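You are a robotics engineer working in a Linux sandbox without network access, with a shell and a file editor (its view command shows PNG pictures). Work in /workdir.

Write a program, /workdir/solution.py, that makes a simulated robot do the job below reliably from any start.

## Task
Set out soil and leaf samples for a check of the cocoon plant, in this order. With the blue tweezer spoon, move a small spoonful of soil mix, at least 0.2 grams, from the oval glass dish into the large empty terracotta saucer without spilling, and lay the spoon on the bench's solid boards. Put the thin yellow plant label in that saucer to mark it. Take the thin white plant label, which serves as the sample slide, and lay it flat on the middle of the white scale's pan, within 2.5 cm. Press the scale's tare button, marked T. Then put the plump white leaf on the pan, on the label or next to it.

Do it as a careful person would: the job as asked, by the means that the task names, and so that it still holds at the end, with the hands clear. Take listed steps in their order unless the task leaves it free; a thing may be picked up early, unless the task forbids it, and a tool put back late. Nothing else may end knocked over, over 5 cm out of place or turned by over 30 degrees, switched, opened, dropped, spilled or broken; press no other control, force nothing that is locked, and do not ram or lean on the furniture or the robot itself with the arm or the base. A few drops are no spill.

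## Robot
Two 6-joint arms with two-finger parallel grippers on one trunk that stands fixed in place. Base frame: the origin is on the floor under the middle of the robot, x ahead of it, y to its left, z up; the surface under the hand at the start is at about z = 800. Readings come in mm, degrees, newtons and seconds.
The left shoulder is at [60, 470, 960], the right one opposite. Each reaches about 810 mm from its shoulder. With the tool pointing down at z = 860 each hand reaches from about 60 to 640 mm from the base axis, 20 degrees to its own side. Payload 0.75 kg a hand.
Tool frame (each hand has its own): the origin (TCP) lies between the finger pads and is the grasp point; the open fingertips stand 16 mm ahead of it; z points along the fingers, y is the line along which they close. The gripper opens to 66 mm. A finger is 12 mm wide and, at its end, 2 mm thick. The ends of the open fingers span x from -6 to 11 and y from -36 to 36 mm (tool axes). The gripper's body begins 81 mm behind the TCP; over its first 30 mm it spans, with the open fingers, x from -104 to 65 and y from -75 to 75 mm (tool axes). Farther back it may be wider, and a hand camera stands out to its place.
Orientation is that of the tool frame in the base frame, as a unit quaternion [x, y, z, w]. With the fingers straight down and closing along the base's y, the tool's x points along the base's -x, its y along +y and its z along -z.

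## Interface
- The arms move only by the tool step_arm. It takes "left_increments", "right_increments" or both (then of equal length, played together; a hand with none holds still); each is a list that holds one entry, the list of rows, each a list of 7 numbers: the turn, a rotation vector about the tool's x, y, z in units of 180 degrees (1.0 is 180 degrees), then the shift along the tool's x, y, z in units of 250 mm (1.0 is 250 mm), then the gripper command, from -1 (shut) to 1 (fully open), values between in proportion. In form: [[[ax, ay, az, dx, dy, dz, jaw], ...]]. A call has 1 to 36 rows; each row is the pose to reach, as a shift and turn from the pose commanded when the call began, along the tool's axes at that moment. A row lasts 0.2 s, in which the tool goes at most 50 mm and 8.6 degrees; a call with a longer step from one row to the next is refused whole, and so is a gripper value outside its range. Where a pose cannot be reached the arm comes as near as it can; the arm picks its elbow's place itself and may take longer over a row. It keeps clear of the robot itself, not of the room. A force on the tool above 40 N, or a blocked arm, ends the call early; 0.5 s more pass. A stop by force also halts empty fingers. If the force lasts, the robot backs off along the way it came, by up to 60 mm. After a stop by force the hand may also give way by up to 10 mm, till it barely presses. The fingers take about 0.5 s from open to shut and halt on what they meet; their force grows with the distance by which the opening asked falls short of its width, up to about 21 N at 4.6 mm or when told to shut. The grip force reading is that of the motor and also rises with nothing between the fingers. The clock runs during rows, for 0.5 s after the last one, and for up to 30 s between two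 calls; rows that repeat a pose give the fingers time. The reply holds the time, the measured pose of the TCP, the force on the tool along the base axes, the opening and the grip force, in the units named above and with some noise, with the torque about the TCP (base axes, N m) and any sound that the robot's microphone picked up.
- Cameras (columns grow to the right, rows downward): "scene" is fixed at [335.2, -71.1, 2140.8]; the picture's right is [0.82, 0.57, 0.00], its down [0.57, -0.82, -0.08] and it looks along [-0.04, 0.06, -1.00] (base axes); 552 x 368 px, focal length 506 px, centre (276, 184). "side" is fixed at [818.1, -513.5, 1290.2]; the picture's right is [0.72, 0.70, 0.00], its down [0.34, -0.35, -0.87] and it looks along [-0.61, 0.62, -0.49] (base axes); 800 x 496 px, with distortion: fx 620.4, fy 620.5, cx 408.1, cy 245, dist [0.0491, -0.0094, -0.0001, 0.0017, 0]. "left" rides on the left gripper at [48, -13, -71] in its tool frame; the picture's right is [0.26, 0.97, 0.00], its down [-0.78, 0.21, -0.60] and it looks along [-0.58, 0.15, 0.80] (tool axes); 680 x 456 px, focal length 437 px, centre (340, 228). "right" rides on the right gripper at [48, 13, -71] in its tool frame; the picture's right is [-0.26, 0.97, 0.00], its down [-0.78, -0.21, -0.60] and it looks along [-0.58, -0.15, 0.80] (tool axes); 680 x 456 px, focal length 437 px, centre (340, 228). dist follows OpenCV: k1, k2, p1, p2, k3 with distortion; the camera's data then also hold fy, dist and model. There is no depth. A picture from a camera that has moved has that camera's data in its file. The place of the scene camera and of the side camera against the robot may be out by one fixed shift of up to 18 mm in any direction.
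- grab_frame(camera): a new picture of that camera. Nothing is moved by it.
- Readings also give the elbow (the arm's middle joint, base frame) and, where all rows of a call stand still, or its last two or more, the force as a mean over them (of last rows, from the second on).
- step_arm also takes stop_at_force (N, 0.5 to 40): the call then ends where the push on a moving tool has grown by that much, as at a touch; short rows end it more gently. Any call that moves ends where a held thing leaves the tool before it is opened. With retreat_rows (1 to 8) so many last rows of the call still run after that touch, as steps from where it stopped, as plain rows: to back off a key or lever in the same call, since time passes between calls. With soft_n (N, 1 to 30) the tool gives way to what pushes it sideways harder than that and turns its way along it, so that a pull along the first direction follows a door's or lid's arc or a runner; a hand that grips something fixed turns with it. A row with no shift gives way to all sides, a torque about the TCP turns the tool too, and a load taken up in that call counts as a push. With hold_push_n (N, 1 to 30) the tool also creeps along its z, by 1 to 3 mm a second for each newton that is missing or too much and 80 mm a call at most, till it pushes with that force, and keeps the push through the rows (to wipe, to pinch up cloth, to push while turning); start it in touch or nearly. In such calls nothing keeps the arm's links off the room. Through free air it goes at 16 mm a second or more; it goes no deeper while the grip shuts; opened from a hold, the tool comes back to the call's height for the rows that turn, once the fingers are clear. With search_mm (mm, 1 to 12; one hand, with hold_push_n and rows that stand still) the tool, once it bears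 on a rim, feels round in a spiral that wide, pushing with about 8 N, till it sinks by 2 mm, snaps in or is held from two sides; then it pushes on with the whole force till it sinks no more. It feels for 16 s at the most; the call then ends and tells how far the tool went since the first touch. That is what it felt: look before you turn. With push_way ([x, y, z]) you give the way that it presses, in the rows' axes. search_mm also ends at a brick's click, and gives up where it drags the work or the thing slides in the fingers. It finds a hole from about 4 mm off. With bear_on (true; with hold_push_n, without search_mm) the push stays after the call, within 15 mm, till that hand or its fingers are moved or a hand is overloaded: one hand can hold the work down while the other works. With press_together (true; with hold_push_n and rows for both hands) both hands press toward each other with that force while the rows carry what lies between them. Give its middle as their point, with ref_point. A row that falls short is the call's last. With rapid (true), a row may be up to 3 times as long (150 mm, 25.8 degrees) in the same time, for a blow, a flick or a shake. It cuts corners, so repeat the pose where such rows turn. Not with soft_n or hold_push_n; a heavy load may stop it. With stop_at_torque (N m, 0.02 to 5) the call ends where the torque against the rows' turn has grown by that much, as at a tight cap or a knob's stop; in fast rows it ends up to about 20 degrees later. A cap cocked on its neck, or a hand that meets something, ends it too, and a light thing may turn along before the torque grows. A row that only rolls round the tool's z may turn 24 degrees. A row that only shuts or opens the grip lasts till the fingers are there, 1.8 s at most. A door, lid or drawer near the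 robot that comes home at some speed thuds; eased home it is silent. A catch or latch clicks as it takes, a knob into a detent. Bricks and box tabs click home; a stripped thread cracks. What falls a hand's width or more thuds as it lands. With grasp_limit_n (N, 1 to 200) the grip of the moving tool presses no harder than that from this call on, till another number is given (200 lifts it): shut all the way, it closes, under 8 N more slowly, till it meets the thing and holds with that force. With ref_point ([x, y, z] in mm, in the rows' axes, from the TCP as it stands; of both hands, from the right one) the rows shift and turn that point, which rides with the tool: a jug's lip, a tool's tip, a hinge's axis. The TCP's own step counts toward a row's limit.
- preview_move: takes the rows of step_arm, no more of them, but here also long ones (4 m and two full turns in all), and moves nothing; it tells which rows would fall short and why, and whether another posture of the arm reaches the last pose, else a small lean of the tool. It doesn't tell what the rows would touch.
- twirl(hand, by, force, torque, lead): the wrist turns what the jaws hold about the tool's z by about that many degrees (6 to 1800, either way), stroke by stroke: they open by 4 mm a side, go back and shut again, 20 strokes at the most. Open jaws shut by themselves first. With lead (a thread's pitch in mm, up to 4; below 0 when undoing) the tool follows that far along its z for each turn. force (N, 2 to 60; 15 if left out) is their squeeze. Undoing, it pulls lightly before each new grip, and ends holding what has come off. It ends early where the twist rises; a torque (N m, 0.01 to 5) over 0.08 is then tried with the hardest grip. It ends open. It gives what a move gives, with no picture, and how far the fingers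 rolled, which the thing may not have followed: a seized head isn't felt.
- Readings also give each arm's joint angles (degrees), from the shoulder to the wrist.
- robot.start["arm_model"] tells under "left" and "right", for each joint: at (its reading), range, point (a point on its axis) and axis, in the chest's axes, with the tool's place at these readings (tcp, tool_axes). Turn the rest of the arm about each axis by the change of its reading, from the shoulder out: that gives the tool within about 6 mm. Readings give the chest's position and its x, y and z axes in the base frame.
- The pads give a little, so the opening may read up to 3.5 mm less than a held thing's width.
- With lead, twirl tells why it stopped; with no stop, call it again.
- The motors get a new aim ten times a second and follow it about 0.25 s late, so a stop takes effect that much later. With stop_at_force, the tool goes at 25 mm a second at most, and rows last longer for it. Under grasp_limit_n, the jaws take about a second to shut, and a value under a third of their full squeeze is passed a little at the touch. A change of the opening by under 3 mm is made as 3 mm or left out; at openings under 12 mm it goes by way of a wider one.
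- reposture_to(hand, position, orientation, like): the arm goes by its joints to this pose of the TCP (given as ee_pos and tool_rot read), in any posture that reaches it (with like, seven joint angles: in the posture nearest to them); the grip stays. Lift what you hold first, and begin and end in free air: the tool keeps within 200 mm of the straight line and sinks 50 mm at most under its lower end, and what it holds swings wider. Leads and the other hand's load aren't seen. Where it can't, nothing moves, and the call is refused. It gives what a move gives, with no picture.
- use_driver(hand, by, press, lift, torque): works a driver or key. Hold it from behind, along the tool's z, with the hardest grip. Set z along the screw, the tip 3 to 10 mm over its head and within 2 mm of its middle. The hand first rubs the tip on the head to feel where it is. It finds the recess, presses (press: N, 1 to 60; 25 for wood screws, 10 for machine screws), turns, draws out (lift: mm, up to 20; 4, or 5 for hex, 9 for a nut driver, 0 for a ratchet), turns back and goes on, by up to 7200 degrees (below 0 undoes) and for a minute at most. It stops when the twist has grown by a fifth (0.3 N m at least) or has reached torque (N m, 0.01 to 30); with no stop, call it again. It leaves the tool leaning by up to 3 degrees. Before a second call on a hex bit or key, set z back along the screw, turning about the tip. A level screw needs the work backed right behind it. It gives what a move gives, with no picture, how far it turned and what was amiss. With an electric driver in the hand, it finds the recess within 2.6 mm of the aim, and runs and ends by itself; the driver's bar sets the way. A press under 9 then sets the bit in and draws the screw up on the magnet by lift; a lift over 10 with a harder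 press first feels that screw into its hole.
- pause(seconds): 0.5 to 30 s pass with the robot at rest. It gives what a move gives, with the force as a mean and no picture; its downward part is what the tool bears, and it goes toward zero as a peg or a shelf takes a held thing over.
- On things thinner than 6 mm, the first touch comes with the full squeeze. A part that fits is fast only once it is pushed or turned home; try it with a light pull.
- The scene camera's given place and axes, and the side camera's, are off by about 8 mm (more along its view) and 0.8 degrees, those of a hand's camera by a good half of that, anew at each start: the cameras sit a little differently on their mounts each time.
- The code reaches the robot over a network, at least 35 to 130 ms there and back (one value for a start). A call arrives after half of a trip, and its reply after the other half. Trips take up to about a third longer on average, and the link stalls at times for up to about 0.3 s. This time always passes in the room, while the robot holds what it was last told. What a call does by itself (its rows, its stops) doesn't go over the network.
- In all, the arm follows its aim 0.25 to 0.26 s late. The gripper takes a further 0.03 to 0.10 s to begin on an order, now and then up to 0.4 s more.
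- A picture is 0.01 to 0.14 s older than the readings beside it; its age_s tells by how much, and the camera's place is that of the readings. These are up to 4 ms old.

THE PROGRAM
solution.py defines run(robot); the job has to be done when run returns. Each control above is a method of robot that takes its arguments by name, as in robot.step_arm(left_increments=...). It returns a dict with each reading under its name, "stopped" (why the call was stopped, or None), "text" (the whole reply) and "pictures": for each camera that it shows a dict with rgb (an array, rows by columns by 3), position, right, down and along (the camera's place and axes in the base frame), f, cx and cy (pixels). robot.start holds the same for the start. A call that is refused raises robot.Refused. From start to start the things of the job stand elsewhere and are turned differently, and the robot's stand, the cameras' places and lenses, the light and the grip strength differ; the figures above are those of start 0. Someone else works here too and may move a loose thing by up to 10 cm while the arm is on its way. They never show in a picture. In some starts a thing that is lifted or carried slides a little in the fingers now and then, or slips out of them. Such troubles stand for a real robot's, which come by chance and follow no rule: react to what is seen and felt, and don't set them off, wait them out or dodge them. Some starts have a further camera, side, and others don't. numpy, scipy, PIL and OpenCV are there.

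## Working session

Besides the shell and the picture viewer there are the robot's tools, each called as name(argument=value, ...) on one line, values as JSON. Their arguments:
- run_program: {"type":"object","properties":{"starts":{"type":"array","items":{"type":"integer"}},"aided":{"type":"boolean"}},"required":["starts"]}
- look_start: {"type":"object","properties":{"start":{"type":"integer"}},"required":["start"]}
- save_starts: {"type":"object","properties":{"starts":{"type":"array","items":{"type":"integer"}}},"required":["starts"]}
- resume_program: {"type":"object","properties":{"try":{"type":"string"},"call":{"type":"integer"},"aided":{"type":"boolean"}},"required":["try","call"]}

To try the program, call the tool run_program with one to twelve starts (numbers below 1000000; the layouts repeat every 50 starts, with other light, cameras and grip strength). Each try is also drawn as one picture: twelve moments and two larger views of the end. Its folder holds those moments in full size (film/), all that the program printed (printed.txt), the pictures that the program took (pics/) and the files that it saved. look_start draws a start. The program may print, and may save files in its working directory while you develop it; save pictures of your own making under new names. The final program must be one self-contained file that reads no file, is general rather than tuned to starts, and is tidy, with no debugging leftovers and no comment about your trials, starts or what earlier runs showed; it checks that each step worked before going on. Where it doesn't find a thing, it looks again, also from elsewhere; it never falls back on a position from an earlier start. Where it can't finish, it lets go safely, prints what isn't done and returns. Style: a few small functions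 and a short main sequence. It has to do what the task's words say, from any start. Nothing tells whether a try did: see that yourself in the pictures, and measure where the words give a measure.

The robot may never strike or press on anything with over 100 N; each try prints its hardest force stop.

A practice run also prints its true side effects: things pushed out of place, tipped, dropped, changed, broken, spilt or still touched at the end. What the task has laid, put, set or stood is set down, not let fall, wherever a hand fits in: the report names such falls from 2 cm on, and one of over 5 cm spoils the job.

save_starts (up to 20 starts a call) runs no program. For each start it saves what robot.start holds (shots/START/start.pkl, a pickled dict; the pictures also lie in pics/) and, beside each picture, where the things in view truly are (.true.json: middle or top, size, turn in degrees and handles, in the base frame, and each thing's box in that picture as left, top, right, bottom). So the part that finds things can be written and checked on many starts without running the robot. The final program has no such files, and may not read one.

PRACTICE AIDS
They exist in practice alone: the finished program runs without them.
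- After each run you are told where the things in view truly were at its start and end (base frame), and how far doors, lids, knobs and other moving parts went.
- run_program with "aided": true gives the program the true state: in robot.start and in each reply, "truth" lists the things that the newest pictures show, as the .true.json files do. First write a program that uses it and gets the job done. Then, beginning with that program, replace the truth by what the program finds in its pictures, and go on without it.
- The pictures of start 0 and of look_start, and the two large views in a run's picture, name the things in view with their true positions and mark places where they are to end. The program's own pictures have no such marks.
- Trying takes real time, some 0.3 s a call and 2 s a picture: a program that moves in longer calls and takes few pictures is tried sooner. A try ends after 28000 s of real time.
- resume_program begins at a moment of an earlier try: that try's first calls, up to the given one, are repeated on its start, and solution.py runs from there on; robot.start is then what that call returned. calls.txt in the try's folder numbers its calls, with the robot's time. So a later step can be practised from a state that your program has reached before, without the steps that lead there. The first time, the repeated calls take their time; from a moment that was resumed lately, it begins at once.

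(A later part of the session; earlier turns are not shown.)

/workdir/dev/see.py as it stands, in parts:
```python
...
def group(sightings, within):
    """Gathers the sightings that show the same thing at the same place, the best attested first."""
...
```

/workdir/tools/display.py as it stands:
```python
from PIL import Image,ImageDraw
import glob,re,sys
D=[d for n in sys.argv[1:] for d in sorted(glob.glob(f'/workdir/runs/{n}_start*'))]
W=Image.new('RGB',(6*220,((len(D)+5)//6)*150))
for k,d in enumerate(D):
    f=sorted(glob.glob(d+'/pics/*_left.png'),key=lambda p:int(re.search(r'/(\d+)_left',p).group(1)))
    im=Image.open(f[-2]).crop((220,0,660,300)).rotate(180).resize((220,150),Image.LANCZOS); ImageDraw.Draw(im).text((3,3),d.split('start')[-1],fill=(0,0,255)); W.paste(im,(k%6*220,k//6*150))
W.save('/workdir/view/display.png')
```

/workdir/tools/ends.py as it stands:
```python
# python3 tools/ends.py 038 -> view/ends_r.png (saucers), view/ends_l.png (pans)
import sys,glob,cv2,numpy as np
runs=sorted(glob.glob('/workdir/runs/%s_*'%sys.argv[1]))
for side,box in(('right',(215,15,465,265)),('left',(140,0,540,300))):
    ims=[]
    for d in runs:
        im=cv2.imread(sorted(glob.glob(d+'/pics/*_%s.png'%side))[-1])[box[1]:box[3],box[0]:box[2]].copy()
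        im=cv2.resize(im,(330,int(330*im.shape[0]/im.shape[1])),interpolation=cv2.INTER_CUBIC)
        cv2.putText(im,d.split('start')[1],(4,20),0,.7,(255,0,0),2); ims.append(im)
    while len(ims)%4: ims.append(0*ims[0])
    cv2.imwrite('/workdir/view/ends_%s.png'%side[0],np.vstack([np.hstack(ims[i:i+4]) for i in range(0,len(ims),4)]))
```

run_program(starts=[9035,9086,9137,9188,9239,9290,9341,9392,9445,9496,9547,9599])

```text
start 9035: the program ran to its end; ended at 387 s after 195 calls; force stops 0; side effects: none; picture: runs/043_start9035/film.png
truly, at the start (base frame, mm): tweezer spoon middle [294.0, -300.0, 805.0], turned 118.0 degrees; oval glass dish middle [410.0, -55.0, 826.0], turned 0.0 degrees; pot saucer middle [430.0, -260.0, 810.0], turned -90.0 degrees; potting bench top [460.0, -100.0, 800.0], turned -90.0 degrees; plant label middle [570.0, -230.0, 861.0], turned 0.0 degrees; plant label middle [576.0, 120.0, 848.0], turned 0.0 degrees; kitchen scale pan top [408.0, 190.0, 818.0], turned -90.0 degrees; kitchen scale tare button middle [304.0, 135.0, 819.0], slid to -0.0 (shut 0.0, open 2.0); cocoon plant leaf middle [501.0, 320.0, 805.0], turned -180.0 degrees; kitchen scale middle [390.0, 190.0, 809.0], turned -90.0 degrees; little terracotta pot middle [620.0, 120.0, 830.0], turned -90.0 degrees; sprung prong of the tweezer spoon middle [301.0, -327.0, 805.0], turned to -0.0 degrees (shut 0.0, open 15.0); tool drawer middle [416.0, -100.0, 705.0], slid to 0.0 (shut 0.0, open 320.0); fertiliser saucer middle [625.0, 290.0, 809.0], turned -90.0 degrees; little terracotta pot middle [570.0, -230.0, 830.0], turned -90.0 degrees; lid middle [600.0, 455.0, 894.0], turned -90.0 degrees
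truly, at the end (base frame, mm): tweezer spoon middle [291.0, -300.0, 805.0], turned 100.0 degrees; oval glass dish middle [410.0, -55.0, 826.0], turned 0.0 degrees; pot saucer middle [430.0, -260.0, 810.0], turned -90.0 degrees; potting bench top [460.0, -100.0, 800.0], turned -90.0 degrees; plant label middle [428.0, -267.0, 805.0], turned -12.0 degrees; plant label middle [410.0, 189.0, 818.0], turned 3.0 degrees; kitchen scale pan top [408.0, 190.0, 818.0], turned -90.0 degrees; kitchen scale tare button middle [304.0, 135.0, 819.0], slid to -0.0 (shut 0.0, open 2.0); cocoon plant leaf middle [405.0, 209.0, 823.0], turned -179.0 degrees; sprung prong of the tweezer spoon middle [289.0, -328.0, 805.0], turned to -0.0 degrees (shut 0.0, open 15.0); kitchen scale middle [390.0, 190.0, 809.0], turned -90.0 degrees; lid middle [600.0, 455.0, 894.0], turned -90.0 degrees; shrivelled leaf middle [543.0, -332.0, 803.0], turned -55.0 degrees; cream glazed pot middle [575.0, -485.0, 858.0], turned -90.0 degrees; fertiliser jar middle [600.0, 455.0, 849.0], turned -90.0 degrees; label drawer middle [417.0, 438.0, 705.0], slid to 0.0 (shut 0.0, open 320.0)
truly, parts that move: kitchen scale tare button slides from 0 (shut) to 2 (open) mm: -0 at the start, -0 to 2 on the way, -0 at the end; sprung prong of the tweezer spoon turns from 0 (shut) to 15 (open) degrees: -0 at the start, -0 to -0 on the way, -0 at the end; tool drawer slides from 0 (shut) to 320 (open) mm: 0 at the start, 0 to 0 on the way, 0 at the end; cloth drawer slides from 0 (shut) to 320 (open) mm: 0 at the start, 0 to 0 on the way, 0 at the end; label drawer slides from 0 (shut) to 320 (open) mm: 0 at the start, 0 to 0 on the way, 0 at the end
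All done.

start 9086: the program ran to its end; ended at 377 s after 188 calls; force stops 0; side effects: none; picture: runs/043_start9086/film.png
truly, at the start (base frame, mm): tweezer spoon middle [283.0, -332.0, 805.0], turned 78.0 degrees; oval glass dish middle [410.0, -5.0, 826.0], turned 0.0 degrees; pot saucer middle [410.0, -248.0, 810.0], turned 23.0 degrees; potting bench top [460.0, -50.0, 800.0], turned -90.0 degrees; plant label middle [570.0, -180.0, 861.0], turned 0.0 degrees; plant label middle [576.0, 170.0, 848.0], turned 0.0 degrees; kitchen scale pan top [408.0, 240.0, 818.0], turned -90.0 degrees; kitchen scale tare button middle [304.0, 185.0, 819.0], slid to -0.0 (shut 0.0, open 2.0); cocoon plant leaf middle [548.0, 359.0, 805.0], turned -86.0 degrees; kitchen scale middle [390.0, 240.0, 809.0], turned -90.0 degrees; little terracotta pot middle [570.0, -180.0, 830.0], turned -90.0 degrees; sprung prong of the tweezer spoon middle [271.0, -358.0, 805.0], turned to -0.0 degrees (shut 0.0, open 15.0); shrivelled leaf middle [543.0, -282.0, 803.0], turned -55.0 degrees; little terracotta pot middle [620.0, 170.0, 830.0], turned -90.0 degrees; fertiliser saucer middle [625.0, 340.0, 809.0], turned -90.0 degrees; cream glazed pot middle [575.0, -435.0, 858.0], turned -90.0 degrees
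truly, at the end (base frame, mm): tweezer spoon middle [285.0, -335.0, 805.0], turned 99.0 degrees; oval glass dish middle [410.0, -5.0, 826.0], turned 0.0 degrees; pot saucer middle [410.0, -248.0, 810.0], turned 23.0 degrees; potting bench top [460.0, -50.0, 800.0], turned -90.0 degrees; plant label middle [406.0, -262.0, 810.0], turned 2.0 degrees; plant label middle [410.0, 241.0, 818.0], turned 0.0 degrees; kitchen scale pan top [408.0, 240.0, 818.0], turned -90.0 degrees; kitchen scale tare button middle [304.0, 185.0, 819.0], slid to -0.0 (shut 0.0, open 2.0); cocoon plant leaf middle [405.0, 258.0, 823.0], turned 54.0 degrees; sprung prong of the tweezer spoon middle [283.0, -364.0, 805.0], turned to -0.0 degrees (shut 0.0, open 15.0); kitchen scale middle [390.0, 240.0, 809.0], turned -90.0 degrees; cream glazed pot middle [575.0, -435.0, 858.0], turned -90.0 degrees; lid middle [600.0, 505.0, 894.0], turned -90.0 degrees; shrivelled leaf middle [543.0, -282.0, 803.0], turned -55.0 degrees; fertiliser jar middle [600.0, 505.0, 849.0], turned -90.0 degrees; little terracotta pot middle [570.0, -180.0, 830.0], turned -90.0 degrees
truly, parts that move: kitchen scale tare button slides from 0 (shut) to 2 (open) mm: -0 at the start, -0 to 2 on the way, -0 at the end; sprung prong of the tweezer spoon turns from 0 (shut) to 15 (open) degrees: -0 at the start, -0 to -0 on the way, -0 at the end; tool drawer slides from 0 (shut) to 320 (open) mm: 0 at the start, 0 to 0 on the way, 0 at the end
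All done.

start 9137: the program ran to its end; ended at 417 s after 211 calls; force stops 0; side effects: none; picture: runs/043_start9137/film.png
truly, at the start (base frame, mm): tweezer spoon middle [343.0, -278.0, 805.0], turned 134.0 degrees; oval glass dish middle [460.0, 45.0, 826.0], turned 0.0 degrees; pot saucer middle [480.0, -160.0, 810.0], turned -90.0 degrees; potting bench top [510.0, 0.0, 800.0], turned -90.0 degrees; plant label middle [620.0, -130.0, 861.0], turned 0.0 degrees; plant label middle [626.0, 220.0, 848.0], turned 0.0 degrees; kitchen scale pan top [458.0, 290.0, 818.0], turned -90.0 degrees; kitchen scale tare button middle [354.0, 235.0, 819.0], slid to -0.0 (shut 0.0, open 2.0); cocoon plant leaf middle [699.0, 296.0, 805.0], turned -29.0 degrees; kitchen scale middle [440.0, 290.0, 809.0], turned -90.0 degrees; sprung prong of the tweezer spoon middle [357.0, -303.0, 805.0], turned to -0.0 degrees (shut 0.0, open 15.0); little terracotta pot middle [620.0, -130.0, 830.0], turned -90.0 degrees; shrivelled leaf middle [593.0, -232.0, 803.0], turned -55.0 degrees; tool drawer middle [466.0, 0.0, 705.0], slid to 0.0 (shut 0.0, open 320.0); little terracotta pot middle [670.0, 220.0, 830.0], turned -90.0 degrees; fertiliser saucer middle [675.0, 390.0, 809.0], turned -90.0 degrees
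truly, at the end (base frame, mm): tweezer spoon middle [342.0, -279.0, 805.0], turned 100.0 degrees; oval glass dish middle [460.0, 45.0, 826.0], turned 0.0 degrees; pot saucer middle [480.0, -160.0, 810.0], turned -90.0 degrees; potting bench top [510.0, 0.0, 800.0], turned -90.0 degrees; plant label middle [478.0, -161.0, 811.0], turned -19.0 degrees; plant label middle [459.0, 290.0, 818.0], turned 2.0 degrees; kitchen scale pan top [458.0, 290.0, 818.0], turned -90.0 degrees; kitchen scale tare button middle [354.0, 235.0, 819.0], slid to -0.0 (shut 0.0, open 2.0); cocoon plant leaf middle [460.0, 312.0, 823.0], turned -2.0 degrees; sprung prong of the tweezer spoon middle [341.0, -308.0, 805.0], turned to -0.0 degrees (shut 0.0, open 15.0); kitchen scale middle [440.0, 290.0, 809.0], turned -90.0 degrees; cream glazed pot middle [625.0, -385.0, 858.0], turned -90.0 degrees; shrivelled leaf middle [593.0, -232.0, 803.0], turned -55.0 degrees; pebble cup middle [625.0, -545.0, 838.0], turned -90.0 degrees
truly, parts that move: kitchen scale tare button slides from 0 (shut) to 2 (open) mm: -0 at the start, -0 to 2 on the way, -0 at the end; sprung prong of the tweezer spoon turns from 0 (shut) to 15 (open) degrees: -0 at the start, -0 to -0 on the way, -0 at the end; tool drawer slides from 0 (shut) to 320 (open) mm: 0 at the start, 0 to 0 on the way, 0 at the end
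All done.

start 9188: the program ran to its end; ended at 394 s after 202 calls; force stops 0; side effects: none; picture: runs/043_start9188/film.png
truly, at the start (base frame, mm): tweezer spoon middle [335.0, -208.0, 805.0], turned 88.0 degrees; oval glass dish middle [410.0, 45.0, 826.0], turned 0.0 degrees; pot saucer middle [430.0, -160.0, 810.0], turned -90.0 degrees; potting bench top [460.0, 0.0, 800.0], turned -90.0 degrees; plant label middle [570.0, -130.0, 861.0], turned 0.0 degrees; plant label middle [576.0, 220.0, 848.0], turned 0.0 degrees; kitchen scale pan top [408.0, 290.0, 818.0], turned -90.0 degrees; kitchen scale tare button middle [304.0, 235.0, 819.0], slid to -0.0 (shut 0.0, open 2.0); cocoon plant leaf middle [544.0, 245.0, 805.0], turned 63.0 degrees; kitchen scale middle [390.0, 290.0, 809.0], turned -90.0 degrees; sprung prong of the tweezer spoon middle [327.0, -236.0, 805.0], turned to -0.0 degrees (shut 0.0, open 15.0); little terracotta pot middle [620.0, 220.0, 830.0], turned -90.0 degrees; little terracotta pot middle [570.0, -130.0, 830.0], turned -90.0 degrees; shrivelled leaf middle [543.0, -232.0, 803.0], turned -55.0 degrees; fertiliser saucer middle [625.0, 390.0, 809.0], turned -90.0 degrees; cream glazed pot middle [575.0, -385.0, 858.0], turned -90.0 degrees
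truly, at the end (base frame, mm): tweezer spoon middle [334.0, -208.0, 805.0], turned 99.0 degrees; oval glass dish middle [410.0, 45.0, 826.0], turned 0.0 degrees; pot saucer middle [430.0, -160.0, 810.0], turned -90.0 degrees; potting bench top [460.0, 0.0, 800.0], turned -90.0 degrees; plant label middle [424.0, -168.0, 805.0], turned -16.0 degrees; plant label middle [408.0, 289.0, 818.0], turned 1.0 degrees; kitchen scale pan top [408.0, 290.0, 818.0], turned -90.0 degrees; kitchen scale tare button middle [304.0, 235.0, 819.0], slid to -0.0 (shut 0.0, open 2.0); cocoon plant leaf middle [407.0, 312.0, 823.0], turned 0.0 degrees; kitchen scale middle [390.0, 290.0, 809.0], turned -90.0 degrees; sprung prong of the tweezer spoon middle [332.0, -236.0, 805.0], turned to -0.0 degrees (shut 0.0, open 15.0); cream glazed pot middle [575.0, -385.0, 858.0], turned -90.0 degrees; lid middle [600.0, 555.0, 894.0], turned -90.0 degrees; shrivelled leaf middle [543.0, -232.0, 803.0], turned -55.0 degrees; pebble cup middle [575.0, -545.0, 838.0], turned -90.0 degrees; fertiliser jar middle [600.0, 555.0, 849.0], turned -90.0 degrees
truly, parts that move: kitchen scale tare button slides from 0 (shut) to 2 (open) mm: -0 at the start, -0 to 2 on the way, -0 at the end; sprung prong of the tweezer spoon turns from 0 (shut) to 15 (open) degrees: -0 at the start, -0 to -0 on the way, -0 at the end; tool drawer slides from 0 (shut) to 320 (open) mm: 0 at the start, 0 to 0 on the way, 0 at the end; label drawer slides from 0 (shut) to 320 (open) mm: 0 at the start, 0 to 0 on the way, 0 at the end
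All done.

start 9239: the program ran to its end; ended at 408 s after 200 calls; force stops 0; side effects: none; picture: runs/043_start9239/film.png
truly, at the start (base frame, mm): tweezer spoon middle [248.0, -254.0, 805.0], turned 99.0 degrees; oval glass dish middle [364.0, 8.0, 826.0], turned 177.0 degrees; pot saucer middle [430.0, -210.0, 810.0], turned -90.0 degrees; potting bench top [460.0, -50.0, 800.0], turned -90.0 degrees; plant label middle [570.0, -180.0, 861.0], turned 0.0 degrees; plant label middle [576.0, 170.0, 848.0], turned 0.0 degrees; kitchen scale pan top [408.0, 240.0, 818.0], turned -90.0 degrees; kitchen scale tare button middle [304.0, 185.0, 819.0], slid to -0.0 (shut 0.0, open 2.0); cocoon plant leaf middle [581.0, 242.0, 805.0], turned -147.0 degrees; kitchen scale middle [390.0, 240.0, 809.0], turned -90.0 degrees; sprung prong of the tweezer spoon middle [246.0, -282.0, 805.0], turned to -0.0 degrees (shut 0.0, open 15.0); little terracotta pot middle [620.0, 170.0, 830.0], turned -90.0 degrees; fertiliser saucer middle [625.0, 340.0, 809.0], turned -90.0 degrees; little terracotta pot middle [570.0, -180.0, 830.0], turned -90.0 degrees; tool drawer middle [416.0, -50.0, 705.0], slid to 0.0 (shut 0.0, open 320.0); lid middle [600.0, 505.0, 894.0], turned -90.0 degrees
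truly, at the end (base frame, mm): tweezer spoon middle [277.0, -254.0, 805.0], turned 99.0 degrees; oval glass dish middle [364.0, 8.0, 826.0], turned 177.0 degrees; pot saucer middle [430.0, -210.0, 810.0], turned -90.0 degrees; potting bench top [460.0, -50.0, 800.0], turned -90.0 degrees; plant label middle [424.0, -223.0, 809.0], turned -21.0 degrees; plant label middle [409.0, 237.0, 818.0], turned 2.0 degrees; kitchen scale pan top [408.0, 240.0, 818.0], turned -90.0 degrees; kitchen scale tare button middle [304.0, 185.0, 819.0], slid to -0.0 (shut 0.0, open 2.0); cocoon plant leaf middle [405.0, 262.0, 823.0], turned 179.0 degrees; sprung prong of the tweezer spoon middle [275.0, -282.0, 805.0], turned to -0.0 degrees (shut 0.0, open 15.0); kitchen scale middle [390.0, 240.0, 809.0], turned -90.0 degrees; cream glazed pot middle [575.0, -435.0, 858.0], turned -90.0 degrees; lid middle [600.0, 505.0, 894.0], turned -90.0 degrees; shrivelled leaf middle [543.0, -282.0, 803.0], turned -55.0 degrees; fertiliser jar middle [600.0, 505.0, 849.0], turned -90.0 degrees; label drawer middle [417.0, 488.0, 705.0], slid to 0.0 (shut 0.0, open 320.0)
truly, parts that move: kitchen scale tare button slides from 0 (shut) to 2 (open) mm: -0 at the start, -0 to 2 on the way, -0 at the end; sprung prong of the tweezer spoon turns from 0 (shut) to 15 (open) degrees: -0 at the start, -0 to -0 on the way, -0 at the end; tool drawer slides from 0 (shut) to 320 (open) mm: 0 at the start, 0 to 0 on the way, 0 at the end; label drawer slides from 0 (shut) to 320 (open) mm: 0 at the start, 0 to 0 on the way, 0 at the end; cloth drawer slides from 0 (shut) to 320 (open) mm: 0 at the start, 0 to 0 on the way, 0 at the end
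All done.

start 9290: the program ran to its end; ended at 391 s after 207 calls; force stops 0; side effects: none; picture: runs/043_start9290/film.png
truly, at the start (base frame, mm): tweezer spoon middle [311.0, -220.0, 805.0], turned 70.0 degrees; oval glass dish middle [410.0, -5.0, 826.0], turned 0.0 degrees; pot saucer middle [430.0, -210.0, 810.0], turned -90.0 degrees; potting bench top [460.0, -50.0, 800.0], turned -90.0 degrees; plant label middle [570.0, -180.0, 861.0], turned 0.0 degrees; plant label middle [576.0, 170.0, 848.0], turned 0.0 degrees; kitchen scale pan top [408.0, 240.0, 818.0], turned -90.0 degrees; kitchen scale tare button middle [304.0, 185.0, 819.0], slid to -0.0 (shut 0.0, open 2.0); cocoon plant leaf middle [613.0, 251.0, 805.0], turned -7.0 degrees; kitchen scale middle [390.0, 240.0, 809.0], turned -90.0 degrees; sprung prong of the tweezer spoon middle [295.0, -244.0, 805.0], turned to -0.0 degrees (shut 0.0, open 15.0); little terracotta pot middle [620.0, 170.0, 830.0], turned -90.0 degrees; little terracotta pot middle [570.0, -180.0, 830.0], turned -90.0 degrees; tool drawer middle [416.0, -50.0, 705.0], slid to 0.0 (shut 0.0, open 320.0); shrivelled leaf middle [543.0, -282.0, 803.0], turned -55.0 degrees; fertiliser saucer middle [625.0, 340.0, 809.0], turned -90.0 degrees
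truly, at the end (base frame, mm): tweezer spoon middle [310.0, -226.0, 805.0], turned 100.0 degrees; oval glass dish middle [410.0, -5.0, 826.0], turned 0.0 degrees; pot saucer middle [430.0, -210.0, 810.0], turned -90.0 degrees; potting bench top [460.0, -50.0, 800.0], turned -90.0 degrees; plant label middle [428.0, -217.0, 805.0], turned -3.0 degrees; plant label middle [408.0, 241.0, 818.0], turned 2.0 degrees; kitchen scale pan top [408.0, 240.0, 818.0], turned -90.0 degrees; kitchen scale tare button middle [304.0, 185.0, 819.0], slid to -0.0 (shut 0.0, open 2.0); cocoon plant leaf middle [413.0, 258.0, 823.0], turned 1.0 degrees; sprung prong of the tweezer spoon middle [308.0, -254.0, 805.0], turned to -0.0 degrees (shut 0.0, open 15.0); kitchen scale middle [390.0, 240.0, 809.0], turned -90.0 degrees; cream glazed pot middle [575.0, -435.0, 858.0], turned -90.0 degrees; lid middle [600.0, 505.0, 894.0], turned -90.0 degrees; shrivelled leaf middle [543.0, -282.0, 803.0], turned -55.0 degrees; fertiliser jar middle [600.0, 505.0, 849.0], turned -90.0 degrees; fertiliser saucer middle [625.0, 340.0, 809.0], turned -90.0 degrees
truly, parts that move: kitchen scale tare button slides from 0 (shut) to 2 (open) mm: -0 at the start, -0 to 2 on the way, -0 at the end; sprung prong of the tweezer spoon turns from 0 (shut) to 15 (open) degrees: -0 at the start, -0 to -0 on the way, -0 at the end; tool drawer slides from 0 (shut) to 320 (open) mm: 0 at the start, 0 to 0 on the way, 0 at the end; cloth drawer slides from 0 (shut) to 320 (open) mm: 0 at the start, 0 to 0 on the way, 0 at the end
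All done.

start 9341: the program ran to its end; ended at 383 s after 199 calls; force stops 0; side effects: none; picture: runs/043_start9341/film.png
truly, at the start (base frame, mm): tweezer spoon middle [293.0, -291.0, 805.0], turned 115.0 degrees; oval glass dish middle [410.0, -5.0, 826.0], turned 0.0 degrees; pot saucer middle [426.0, -215.0, 810.0], turned 5.0 degrees; potting bench top [460.0, -50.0, 800.0], turned -90.0 degrees; plant label middle [570.0, -180.0, 861.0], turned 0.0 degrees; plant label middle [576.0, 170.0, 848.0], turned 0.0 degrees; kitchen scale pan top [408.0, 240.0, 818.0], turned -90.0 degrees; kitchen scale tare button middle [304.0, 185.0, 819.0], slid to -0.0 (shut 0.0, open 2.0); cocoon plant leaf middle [562.0, 256.0, 805.0], turned -178.0 degrees; kitchen scale middle [390.0, 240.0, 809.0], turned -90.0 degrees; sprung prong of the tweezer spoon middle [298.0, -319.0, 805.0], turned to -0.0 degrees (shut 0.0, open 15.0); little terracotta pot middle [570.0, -180.0, 830.0], turned -90.0 degrees; shrivelled leaf middle [543.0, -282.0, 803.0], turned -55.0 degrees; tool drawer middle [416.0, -50.0, 705.0], slid to 0.0 (shut 0.0, open 320.0); little terracotta pot middle [620.0, 170.0, 830.0], turned -90.0 degrees; cream glazed pot middle [575.0, -435.0, 858.0], turned -90.0 degrees
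truly, at the end (base frame, mm): tweezer spoon middle [295.0, -291.0, 805.0], turned 99.0 degrees; oval glass dish middle [410.0, -5.0, 826.0], turned 0.0 degrees; pot saucer middle [426.0, -215.0, 810.0], turned 5.0 degrees; potting bench top [460.0, -50.0, 800.0], turned -90.0 degrees; plant label middle [421.0, -223.0, 805.0], turned -13.0 degrees; plant label middle [411.0, 241.0, 818.0], turned 1.0 degrees; kitchen scale pan top [408.0, 240.0, 818.0], turned -90.0 degrees; kitchen scale tare button middle [304.0, 185.0, 819.0], slid to -0.0 (shut 0.0, open 2.0); cocoon plant leaf middle [403.0, 262.0, 823.0], turned 180.0 degrees; sprung prong of the tweezer spoon middle [292.0, -319.0, 805.0], turned to -0.0 degrees (shut 0.0, open 15.0); kitchen scale middle [390.0, 240.0, 809.0], turned -90.0 degrees; cream glazed pot middle [575.0, -435.0, 858.0], turned -90.0 degrees; lid middle [600.0, 505.0, 894.0], turned -90.0 degrees; shrivelled leaf middle [543.0, -282.0, 803.0], turned -55.0 degrees; fertiliser jar middle [600.0, 505.0, 849.0], turned -90.0 degrees; little terracotta pot middle [570.0, -180.0, 830.0], turned -90.0 degrees
truly, parts that move: kitchen scale tare button slides from 0 (shut) to 2 (open) mm: -0 at the start, -0 to 2 on the way, -0 at the end; sprung prong of the tweezer spoon turns from 0 (shut) to 15 (open) degrees: -0 at the start, -0 to 0.1 on the way, -0 at the end; tool drawer slides from 0 (shut) to 320 (open) mm: 0 at the start, 0 to 0 on the way, 0 at the end
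All done.

start 9392: the program ran to its end; ended at 391 s after 206 calls; force stops 0; side effects: none; picture: runs/043_start9392/film.png
truly, at the start (base frame, mm): tweezer spoon middle [292.0, -210.0, 805.0], turned 91.0 degrees; oval glass dish middle [367.0, 20.0, 826.0], turned 1.0 degrees; pot saucer middle [430.0, -210.0, 810.0], turned -90.0 degrees; potting bench top [460.0, -50.0, 800.0], turned -90.0 degrees; plant label middle [570.0, -180.0, 861.0], turned 0.0 degrees; plant label middle [576.0, 170.0, 848.0], turned 0.0 degrees; kitchen scale pan top [408.0, 240.0, 818.0], turned -90.0 degrees; kitchen scale tare button middle [304.0, 185.0, 819.0], slid to -0.0 (shut 0.0, open 2.0); cocoon plant leaf middle [541.0, 217.0, 805.0], turned 83.0 degrees; sprung prong of the tweezer spoon middle [286.0, -238.0, 805.0], turned to -0.0 degrees (shut 0.0, open 15.0); kitchen scale middle [390.0, 240.0, 809.0], turned -90.0 degrees; little terracotta pot middle [570.0, -180.0, 830.0], turned -90.0 degrees; tool drawer middle [416.0, -50.0, 705.0], slid to 0.0 (shut 0.0, open 320.0); shrivelled leaf middle [543.0, -282.0, 803.0], turned -55.0 degrees; little terracotta pot middle [620.0, 170.0, 830.0], turned -90.0 degrees; fertiliser saucer middle [625.0, 340.0, 809.0], turned -90.0 degrees
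truly, at the end (base frame, mm): tweezer spoon middle [293.0, -209.0, 805.0], turned 99.0 degrees; oval glass dish middle [367.0, 20.0, 826.0], turned 1.0 degrees; pot saucer middle [430.0, -210.0, 810.0], turned -90.0 degrees; potting bench top [460.0, -50.0, 800.0], turned -90.0 degrees; plant label middle [431.0, -217.0, 805.0], turned 14.0 degrees; plant label middle [410.0, 244.0, 818.0], turned 0.0 degrees; kitchen scale pan top [408.0, 240.0, 818.0], turned -90.0 degrees; kitchen scale tare button middle [304.0, 185.0, 819.0], slid to -0.0 (shut 0.0, open 2.0); cocoon plant leaf middle [402.0, 260.0, 823.0], turned 179.0 degrees; sprung prong of the tweezer spoon middle [291.0, -237.0, 805.0], turned to -0.0 degrees (shut 0.0, open 15.0); kitchen scale middle [390.0, 240.0, 809.0], turned -90.0 degrees; cream glazed pot middle [575.0, -435.0, 858.0], turned -90.0 degrees; lid middle [600.0, 505.0, 894.0], turned -90.0 degrees; shrivelled leaf middle [543.0, -282.0, 803.0], turned -55.0 degrees; fertiliser jar middle [600.0, 505.0, 849.0], turned -90.0 degrees; little terracotta pot middle [570.0, -180.0, 830.0], turned -90.0 degrees
truly, parts that move: kitchen scale tare button slides from 0 (shut) to 2 (open) mm: -0 at the start, -0 to 2 on the way, -0 at the end; sprung prong of the tweezer spoon turns from 0 (shut) to 15 (open) degrees: -0 at the start, -0 to -0 on the way, -0 at the end; tool drawer slides from 0 (shut) to 320 (open) mm: 0 at the start, 0 to 0 on the way, 0 at the end
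All done.

start 9445: the program ran to its end; ended at 486 s after 238 calls; force stops 0; side effects: none; picture: runs/043_start9445/film.png
truly, at the start (base frame, mm): tweezer spoon middle [277.0, -345.0, 805.0], turned 69.0 degrees; oval glass dish middle [359.0, -36.0, 826.0], turned 4.0 degrees; pot saucer middle [430.0, -260.0, 810.0], turned -90.0 degrees; potting bench top [460.0, -100.0, 800.0], turned -90.0 degrees; plant label middle [570.0, -230.0, 861.0], turned 0.0 degrees; plant label middle [576.0, 120.0, 848.0], turned 0.0 degrees; kitchen scale pan top [408.0, 190.0, 818.0], turned -90.0 degrees; kitchen scale tare button middle [304.0, 135.0, 819.0], slid to -0.0 (shut 0.0, open 2.0); cocoon plant leaf middle [543.0, 134.0, 805.0], turned -105.0 degrees; kitchen scale middle [390.0, 190.0, 809.0], turned -90.0 degrees; little terracotta pot middle [620.0, 120.0, 830.0], turned -90.0 degrees; little terracotta pot middle [570.0, -230.0, 830.0], turned -90.0 degrees; sprung prong of the tweezer spoon middle [261.0, -369.0, 805.0], turned to -0.0 degrees (shut 0.0, open 15.0); shrivelled leaf middle [543.0, -332.0, 803.0], turned -55.0 degrees; fertiliser saucer middle [625.0, 290.0, 809.0], turned -90.0 degrees
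truly, at the end (base frame, mm): tweezer spoon middle [279.0, -351.0, 805.0], turned 100.0 degrees; oval glass dish middle [359.0, -36.0, 826.0], turned 4.0 degrees; pot saucer middle [430.0, -260.0, 810.0], turned -90.0 degrees; potting bench top [460.0, -100.0, 800.0], turned -90.0 degrees; plant label middle [423.0, -271.0, 810.0], turned -1.0 degrees; plant label middle [409.0, 189.0, 818.0], turned 2.0 degrees; kitchen scale pan top [408.0, 190.0, 818.0], turned -90.0 degrees; kitchen scale tare button middle [304.0, 135.0, 819.0], slid to -0.0 (shut 0.0, open 2.0); cocoon plant leaf middle [411.0, 207.0, 823.0], turned 2.0 degrees; sprung prong of the tweezer spoon middle [277.0, -380.0, 805.0], turned to -0.0 degrees (shut 0.0, open 15.0); kitchen scale middle [390.0, 190.0, 809.0], turned -90.0 degrees; lid middle [600.0, 455.0, 894.0], turned -90.0 degrees; shrivelled leaf middle [543.0, -332.0, 803.0], turned -55.0 degrees; cream glazed pot middle [575.0, -485.0, 858.0], turned -90.0 degrees; fertiliser jar middle [600.0, 455.0, 849.0], turned -90.0 degrees; little terracotta pot middle [570.0, -230.0, 830.0], turned -90.0 degrees
truly, parts that move: kitchen scale tare button slides from 0 (shut) to 2 (open) mm: -0 at the start, -0 to 2 on the way, -0 at the end; sprung prong of the tweezer spoon turns from 0 (shut) to 15 (open) degrees: -0 at the start, -0 to -0 on the way, -0 at the end; tool drawer slides from 0 (shut) to 320 (open) mm: 0 at the start, 0 to 0 on the way, 0 at the end
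All done.

start 9496: the program ran to its end; ended at 391 s after 200 calls; force stops 0; side effects: none; picture: runs/043_start9496/film.png
truly, at the start (base frame, mm): tweezer spoon middle [271.0, -179.0, 805.0], turned 150.0 degrees; oval glass dish middle [410.0, -5.0, 826.0], turned 0.0 degrees; pot saucer middle [434.0, -255.0, 810.0], turned 176.0 degrees; potting bench top [460.0, -50.0, 800.0], turned -90.0 degrees; plant label middle [570.0, -180.0, 861.0], turned 0.0 degrees; plant label middle [576.0, 170.0, 848.0], turned 0.0 degrees; kitchen scale pan top [408.0, 240.0, 818.0], turned -90.0 degrees; kitchen scale tare button middle [304.0, 185.0, 819.0], slid to -0.0 (shut 0.0, open 2.0); cocoon plant leaf middle [537.0, 216.0, 805.0], turned 158.0 degrees; sprung prong of the tweezer spoon middle [292.0, -199.0, 805.0], turned to -0.0 degrees (shut 0.0, open 15.0); kitchen scale middle [390.0, 240.0, 809.0], turned -90.0 degrees; little terracotta pot middle [570.0, -180.0, 830.0], turned -90.0 degrees; shrivelled leaf middle [543.0, -282.0, 803.0], turned -55.0 degrees; little terracotta pot middle [620.0, 170.0, 830.0], turned -90.0 degrees; fertiliser saucer middle [625.0, 340.0, 809.0], turned -90.0 degrees; cream glazed pot middle [575.0, -435.0, 858.0], turned -90.0 degrees
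truly, at the end (base frame, mm): tweezer spoon middle [272.0, -195.0, 805.0], turned 99.0 degrees; oval glass dish middle [410.0, -5.0, 826.0], turned 0.0 degrees; pot saucer middle [434.0, -255.0, 810.0], turned 176.0 degrees; potting bench top [460.0, -50.0, 800.0], turned -90.0 degrees; plant label middle [435.0, -252.0, 805.0], turned -1.0 degrees; plant label middle [407.0, 242.0, 818.0], turned 2.0 degrees; kitchen scale pan top [408.0, 240.0, 818.0], turned -90.0 degrees; kitchen scale tare button middle [304.0, 185.0, 819.0], slid to -0.0 (shut 0.0, open 2.0); cocoon plant leaf middle [403.0, 259.0, 823.0], turned -180.0 degrees; kitchen scale middle [390.0, 240.0, 809.0], turned -90.0 degrees; sprung prong of the tweezer spoon middle [270.0, -223.0, 805.0], turned to -0.0 degrees (shut 0.0, open 15.0); cream glazed pot middle [575.0, -435.0, 858.0], turned -90.0 degrees; lid middle [600.0, 505.0, 894.0], turned -90.0 degrees; shrivelled leaf middle [543.0, -282.0, 803.0], turned -55.0 degrees; fertiliser jar middle [600.0, 505.0, 849.0], turned -90.0 degrees; little terracotta pot middle [570.0, -180.0, 830.0], turned -90.0 degrees
truly, parts that move: kitchen scale tare button slides from 0 (shut) to 2 (open) mm: -0 at the start, -0 to 2 on the way, -0 at the end; sprung prong of the tweezer spoon turns from 0 (shut) to 15 (open) degrees: -0 at the start, -0 to -0 on the way, -0 at the end; tool drawer slides from 0 (shut) to 320 (open) mm: 0 at the start, 0 to 0 on the way, 0 at the end
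All done.

start 9547: the program ran to its end; ended at 380 s after 202 calls; force stops 0; side effects: none; picture: runs/043_start9547/film.png
truly, at the start (base frame, mm): tweezer spoon middle [320.0, -219.0, 805.0], turned 91.0 degrees; oval glass dish middle [460.0, -5.0, 826.0], turned 0.0 degrees; pot saucer middle [480.0, -210.0, 810.0], turned -90.0 degrees; potting bench top [510.0, -50.0, 800.0], turned -90.0 degrees; plant label middle [620.0, -180.0, 861.0], turned 0.0 degrees; plant label middle [626.0, 170.0, 848.0], turned 0.0 degrees; kitchen scale pan top [458.0, 240.0, 818.0], turned -90.0 degrees; kitchen scale tare button middle [354.0, 185.0, 819.0], slid to -0.0 (shut 0.0, open 2.0); cocoon plant leaf middle [659.0, 241.0, 805.0], turned -16.0 degrees; kitchen scale middle [440.0, 240.0, 809.0], turned -90.0 degrees; sprung prong of the tweezer spoon middle [314.0, -247.0, 805.0], turned to -0.0 degrees (shut 0.0, open 15.0); little terracotta pot middle [620.0, -180.0, 830.0], turned -90.0 degrees; little terracotta pot middle [670.0, 170.0, 830.0], turned -90.0 degrees; shrivelled leaf middle [593.0, -282.0, 803.0], turned -55.0 degrees; fertiliser saucer middle [675.0, 340.0, 809.0], turned -90.0 degrees; lid middle [650.0, 505.0, 894.0], turned -90.0 degrees
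truly, at the end (base frame, mm): tweezer spoon middle [321.0, -222.0, 805.0], turned 99.0 degrees; oval glass dish middle [460.0, -5.0, 826.0], turned 0.0 degrees; pot saucer middle [480.0, -210.0, 810.0], turned -90.0 degrees; potting bench top [510.0, -50.0, 800.0], turned -90.0 degrees; plant label middle [479.0, -217.0, 805.0], turned 1.0 degrees; plant label middle [457.0, 240.0, 818.0], turned 1.0 degrees; kitchen scale pan top [458.0, 240.0, 818.0], turned -90.0 degrees; kitchen scale tare button middle [354.0, 185.0, 819.0], slid to -0.0 (shut 0.0, open 2.0); cocoon plant leaf middle [456.0, 218.0, 823.0], turned -1.0 degrees; sprung prong of the tweezer spoon middle [319.0, -250.0, 805.0], turned to -0.0 degrees (shut 0.0, open 15.0); kitchen scale middle [440.0, 240.0, 809.0], turned -90.0 degrees; cream glazed pot middle [625.0, -435.0, 858.0], turned -90.0 degrees; shrivelled leaf middle [593.0, -282.0, 803.0], turned -55.0 degrees; lid middle [650.0, 505.0, 894.0], turned -90.0 degrees; fertiliser jar middle [650.0, 505.0, 849.0], turned -90.0 degrees; little terracotta pot middle [620.0, -180.0, 830.0], turned -90.0 degrees
truly, parts that move: kitchen scale tare button slides from 0 (shut) to 2 (open) mm: -0 at the start, -0 to 2 on the way, -0 at the end; sprung prong of the tweezer spoon turns from 0 (shut) to 15 (open) degrees: -0 at the start, -0 to -0 on the way, -0 at the end; tool drawer slides from 0 (shut) to 320 (open) mm: 0 at the start, 0 to 0 on the way, 0 at the end; label drawer slides from 0 (shut) to 320 (open) mm: 0 at the start, 0 to 0 on the way, 0 at the end
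All done.

start 9599: the program ran to its end; ended at 382 s after 194 calls; force stops 0; side effects: none; picture: runs/043_start9599/film.png
truly, at the start (base frame, mm): tweezer spoon middle [351.0, -216.0, 805.0], turned 84.0 degrees; oval glass dish middle [460.0, -5.0, 826.0], turned 0.0 degrees; pot saucer middle [466.0, -247.0, 810.0], turned -85.0 degrees; potting bench top [510.0, -50.0, 800.0], turned -90.0 degrees; plant label middle [620.0, -180.0, 861.0], turned 0.0 degrees; plant label middle [626.0, 170.0, 848.0], turned 0.0 degrees; kitchen scale pan top [458.0, 240.0, 818.0], turned -90.0 degrees; kitchen scale tare button middle [354.0, 185.0, 819.0], slid to -0.0 (shut 0.0, open 2.0); cocoon plant leaf middle [577.0, 370.0, 805.0], turned 45.0 degrees; kitchen scale middle [440.0, 240.0, 809.0], turned -90.0 degrees; sprung prong of the tweezer spoon middle [342.0, -243.0, 805.0], turned to -0.0 degrees (shut 0.0, open 15.0); little terracotta pot middle [670.0, 170.0, 830.0], turned -90.0 degrees; little terracotta pot middle [620.0, -180.0, 830.0], turned -90.0 degrees
truly, at the end (base frame, mm): tweezer spoon middle [351.0, -216.0, 805.0], turned 99.0 degrees; oval glass dish middle [460.0, -5.0, 826.0], turned 0.0 degrees; pot saucer middle [466.0, -247.0, 810.0], turned -85.0 degrees; potting bench top [510.0, -50.0, 800.0], turned -90.0 degrees; plant label middle [464.0, -255.0, 805.0], turned 1.0 degrees; plant label middle [459.0, 239.0, 818.0], turned 15.0 degrees; kitchen scale pan top [458.0, 240.0, 818.0], turned -90.0 degrees; kitchen scale tare button middle [354.0, 185.0, 819.0], slid to -0.0 (shut 0.0, open 2.0); cocoon plant leaf middle [453.0, 260.0, 823.0], turned 16.0 degrees; sprung prong of the tweezer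 spoon middle [349.0, -245.0, 805.0], turned to -0.0 degrees (shut 0.0, open 15.0); kitchen scale middle [440.0, 240.0, 809.0], turned -90.0 degrees; cream glazed pot middle [625.0, -435.0, 858.0], turned -90.0 degrees; shrivelled leaf middle [593.0, -282.0, 803.0], turned -55.0 degrees; lid middle [650.0, 505.0, 894.0], turned -90.0 degrees; fertiliser jar middle [650.0, 505.0, 849.0], turned -90.0 degrees; little terracotta pot middle [620.0, -180.0, 830.0], turned -90.0 degrees
truly, parts that move: kitchen scale tare button slides from 0 (shut) to 2 (open) mm: -0 at the start, -0 to 2 on the way, -0 at the end; sprung prong of the tweezer spoon turns from 0 (shut) to 15 (open) degrees: -0 at the start, -0 to -0 on the way, -0 at the end; tool drawer slides from 0 (shut) to 320 (open) mm: 0 at the start, 0 to 0 on the way, 0 at the end; dial turns from 0 (shut) to 355 (open) degrees: 0 at the start, 0 to 0 on the way, 0 at the end; label drawer slides from 0 (shut) to 320 (open) mm: 0 at the start, 0 to 0 on the way, 0 at the end
All done.
```

```bash
cd /workdir && python3 tools/display.py 043; python3 tools/ends.py 043; python3 - <<'E'
from PIL import Image
a=Image.open('/workdir/view/ends_r.png'); b=Image.open('/workdir/view/ends_l.png'); c=Image.open('/workdir/view/display.png')
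W=Image.new('RGB',(a.width,a.height+b.height+c.height)); W.paste(a,(0,0)); W.paste(b,(0,a.height)); W.paste(c,(0,a.height+b.height)); W.resize((W.width*2//3,W.height*2//3),Image.LANCZOS).save('/workdir/view/ends.png')
import glob,re
from PIL import ImageDraw
f=sorted(glob.glob('/workdir/runs/043_start9445/pics/*_right.png'),key=lambda p:int(re.search(r'/(\d+)_right',p).group(1)))[11:]
W=Image.new('RGB',(7*190,((len(f)+6)//7)*127))
for k,p in enumerate(f):
    im=Image.open(p).resize((190,127),Image.LANCZOS); ImageDraw.Draw(im).text((3,3),p.split('/')[-1][:3],fill=(0,0,255)); W.paste(im,(k%7*190,(k//7)*127))
W.save('/workdir/view/s9445.png')
E
md5sum solution.py runs/043_start9445/solution.py; grep -n "open(\|pickle\|truth\|import " solution.py
```

```text
0ede63666bd1f762ed49b9185592e54d  solution.py
0ede63666bd1f762ed49b9185592e54d  runs/043_start9445/solution.py
7:from collections import namedtuple
8:from contextlib import contextmanager, suppress
9:from itertools import product
11:import cv2
12:import numpy as np
13:from scipy.optimize import least_squares
14:from scipy.spatial.transform import Rotation
```

View /workdir/view/ends.png

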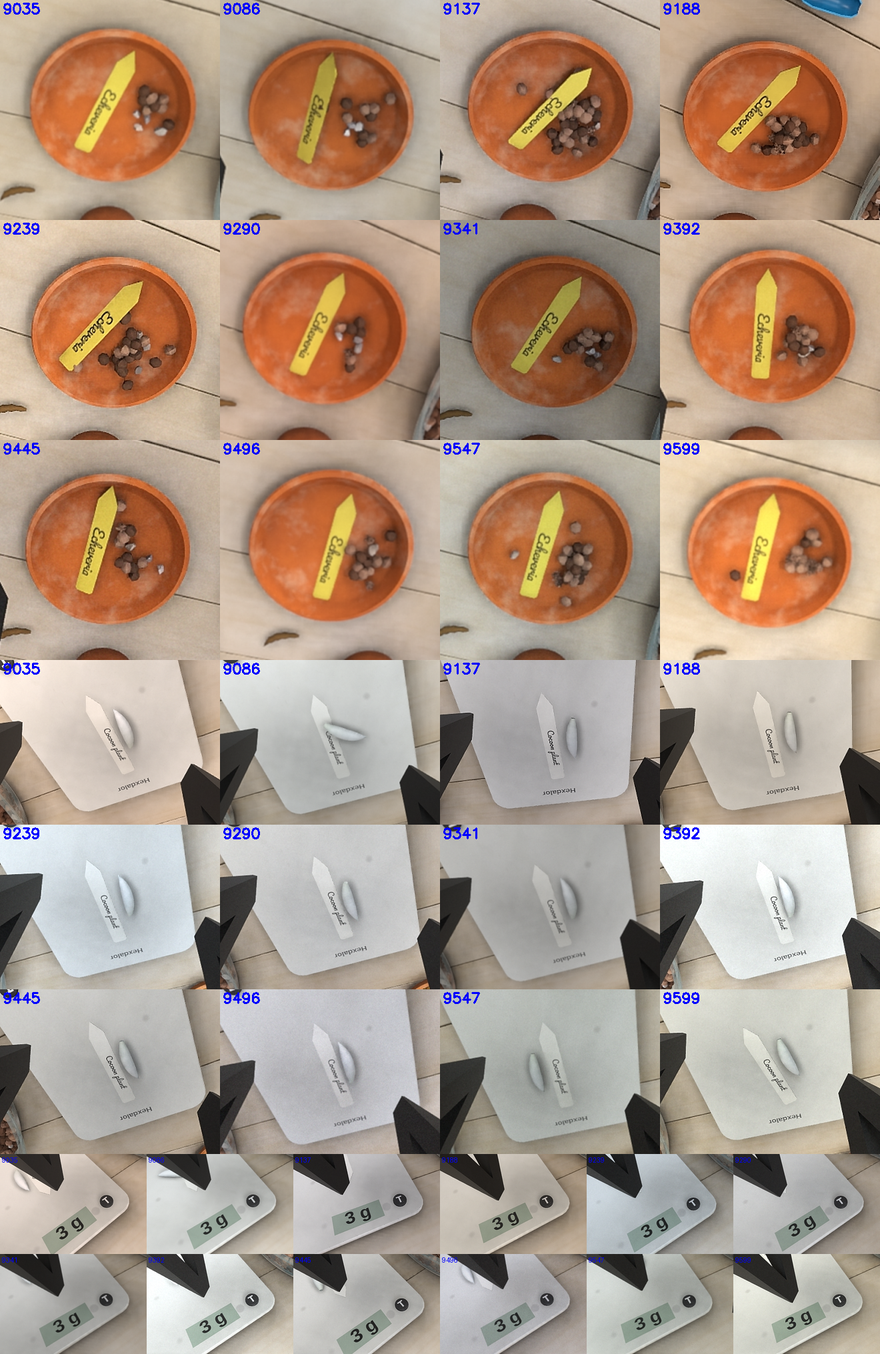

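View /workdir/view/s9445.png

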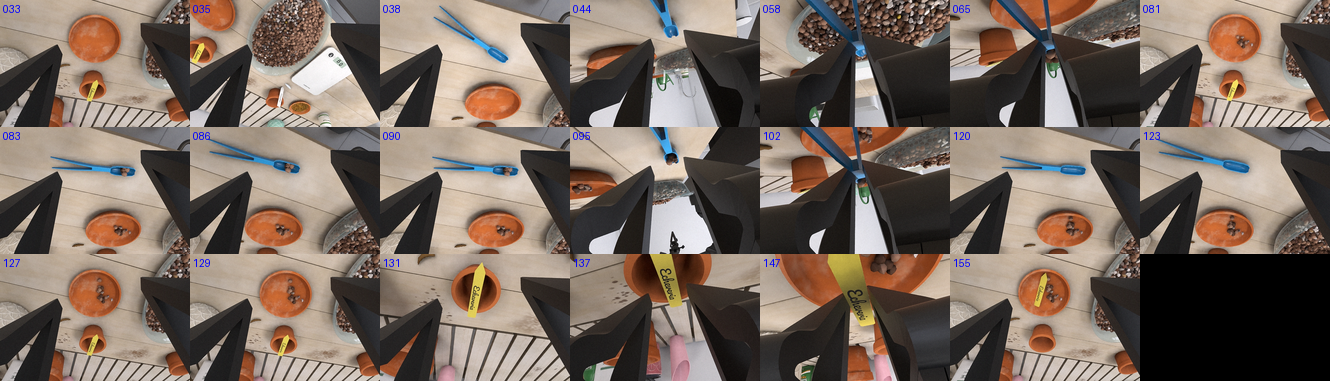

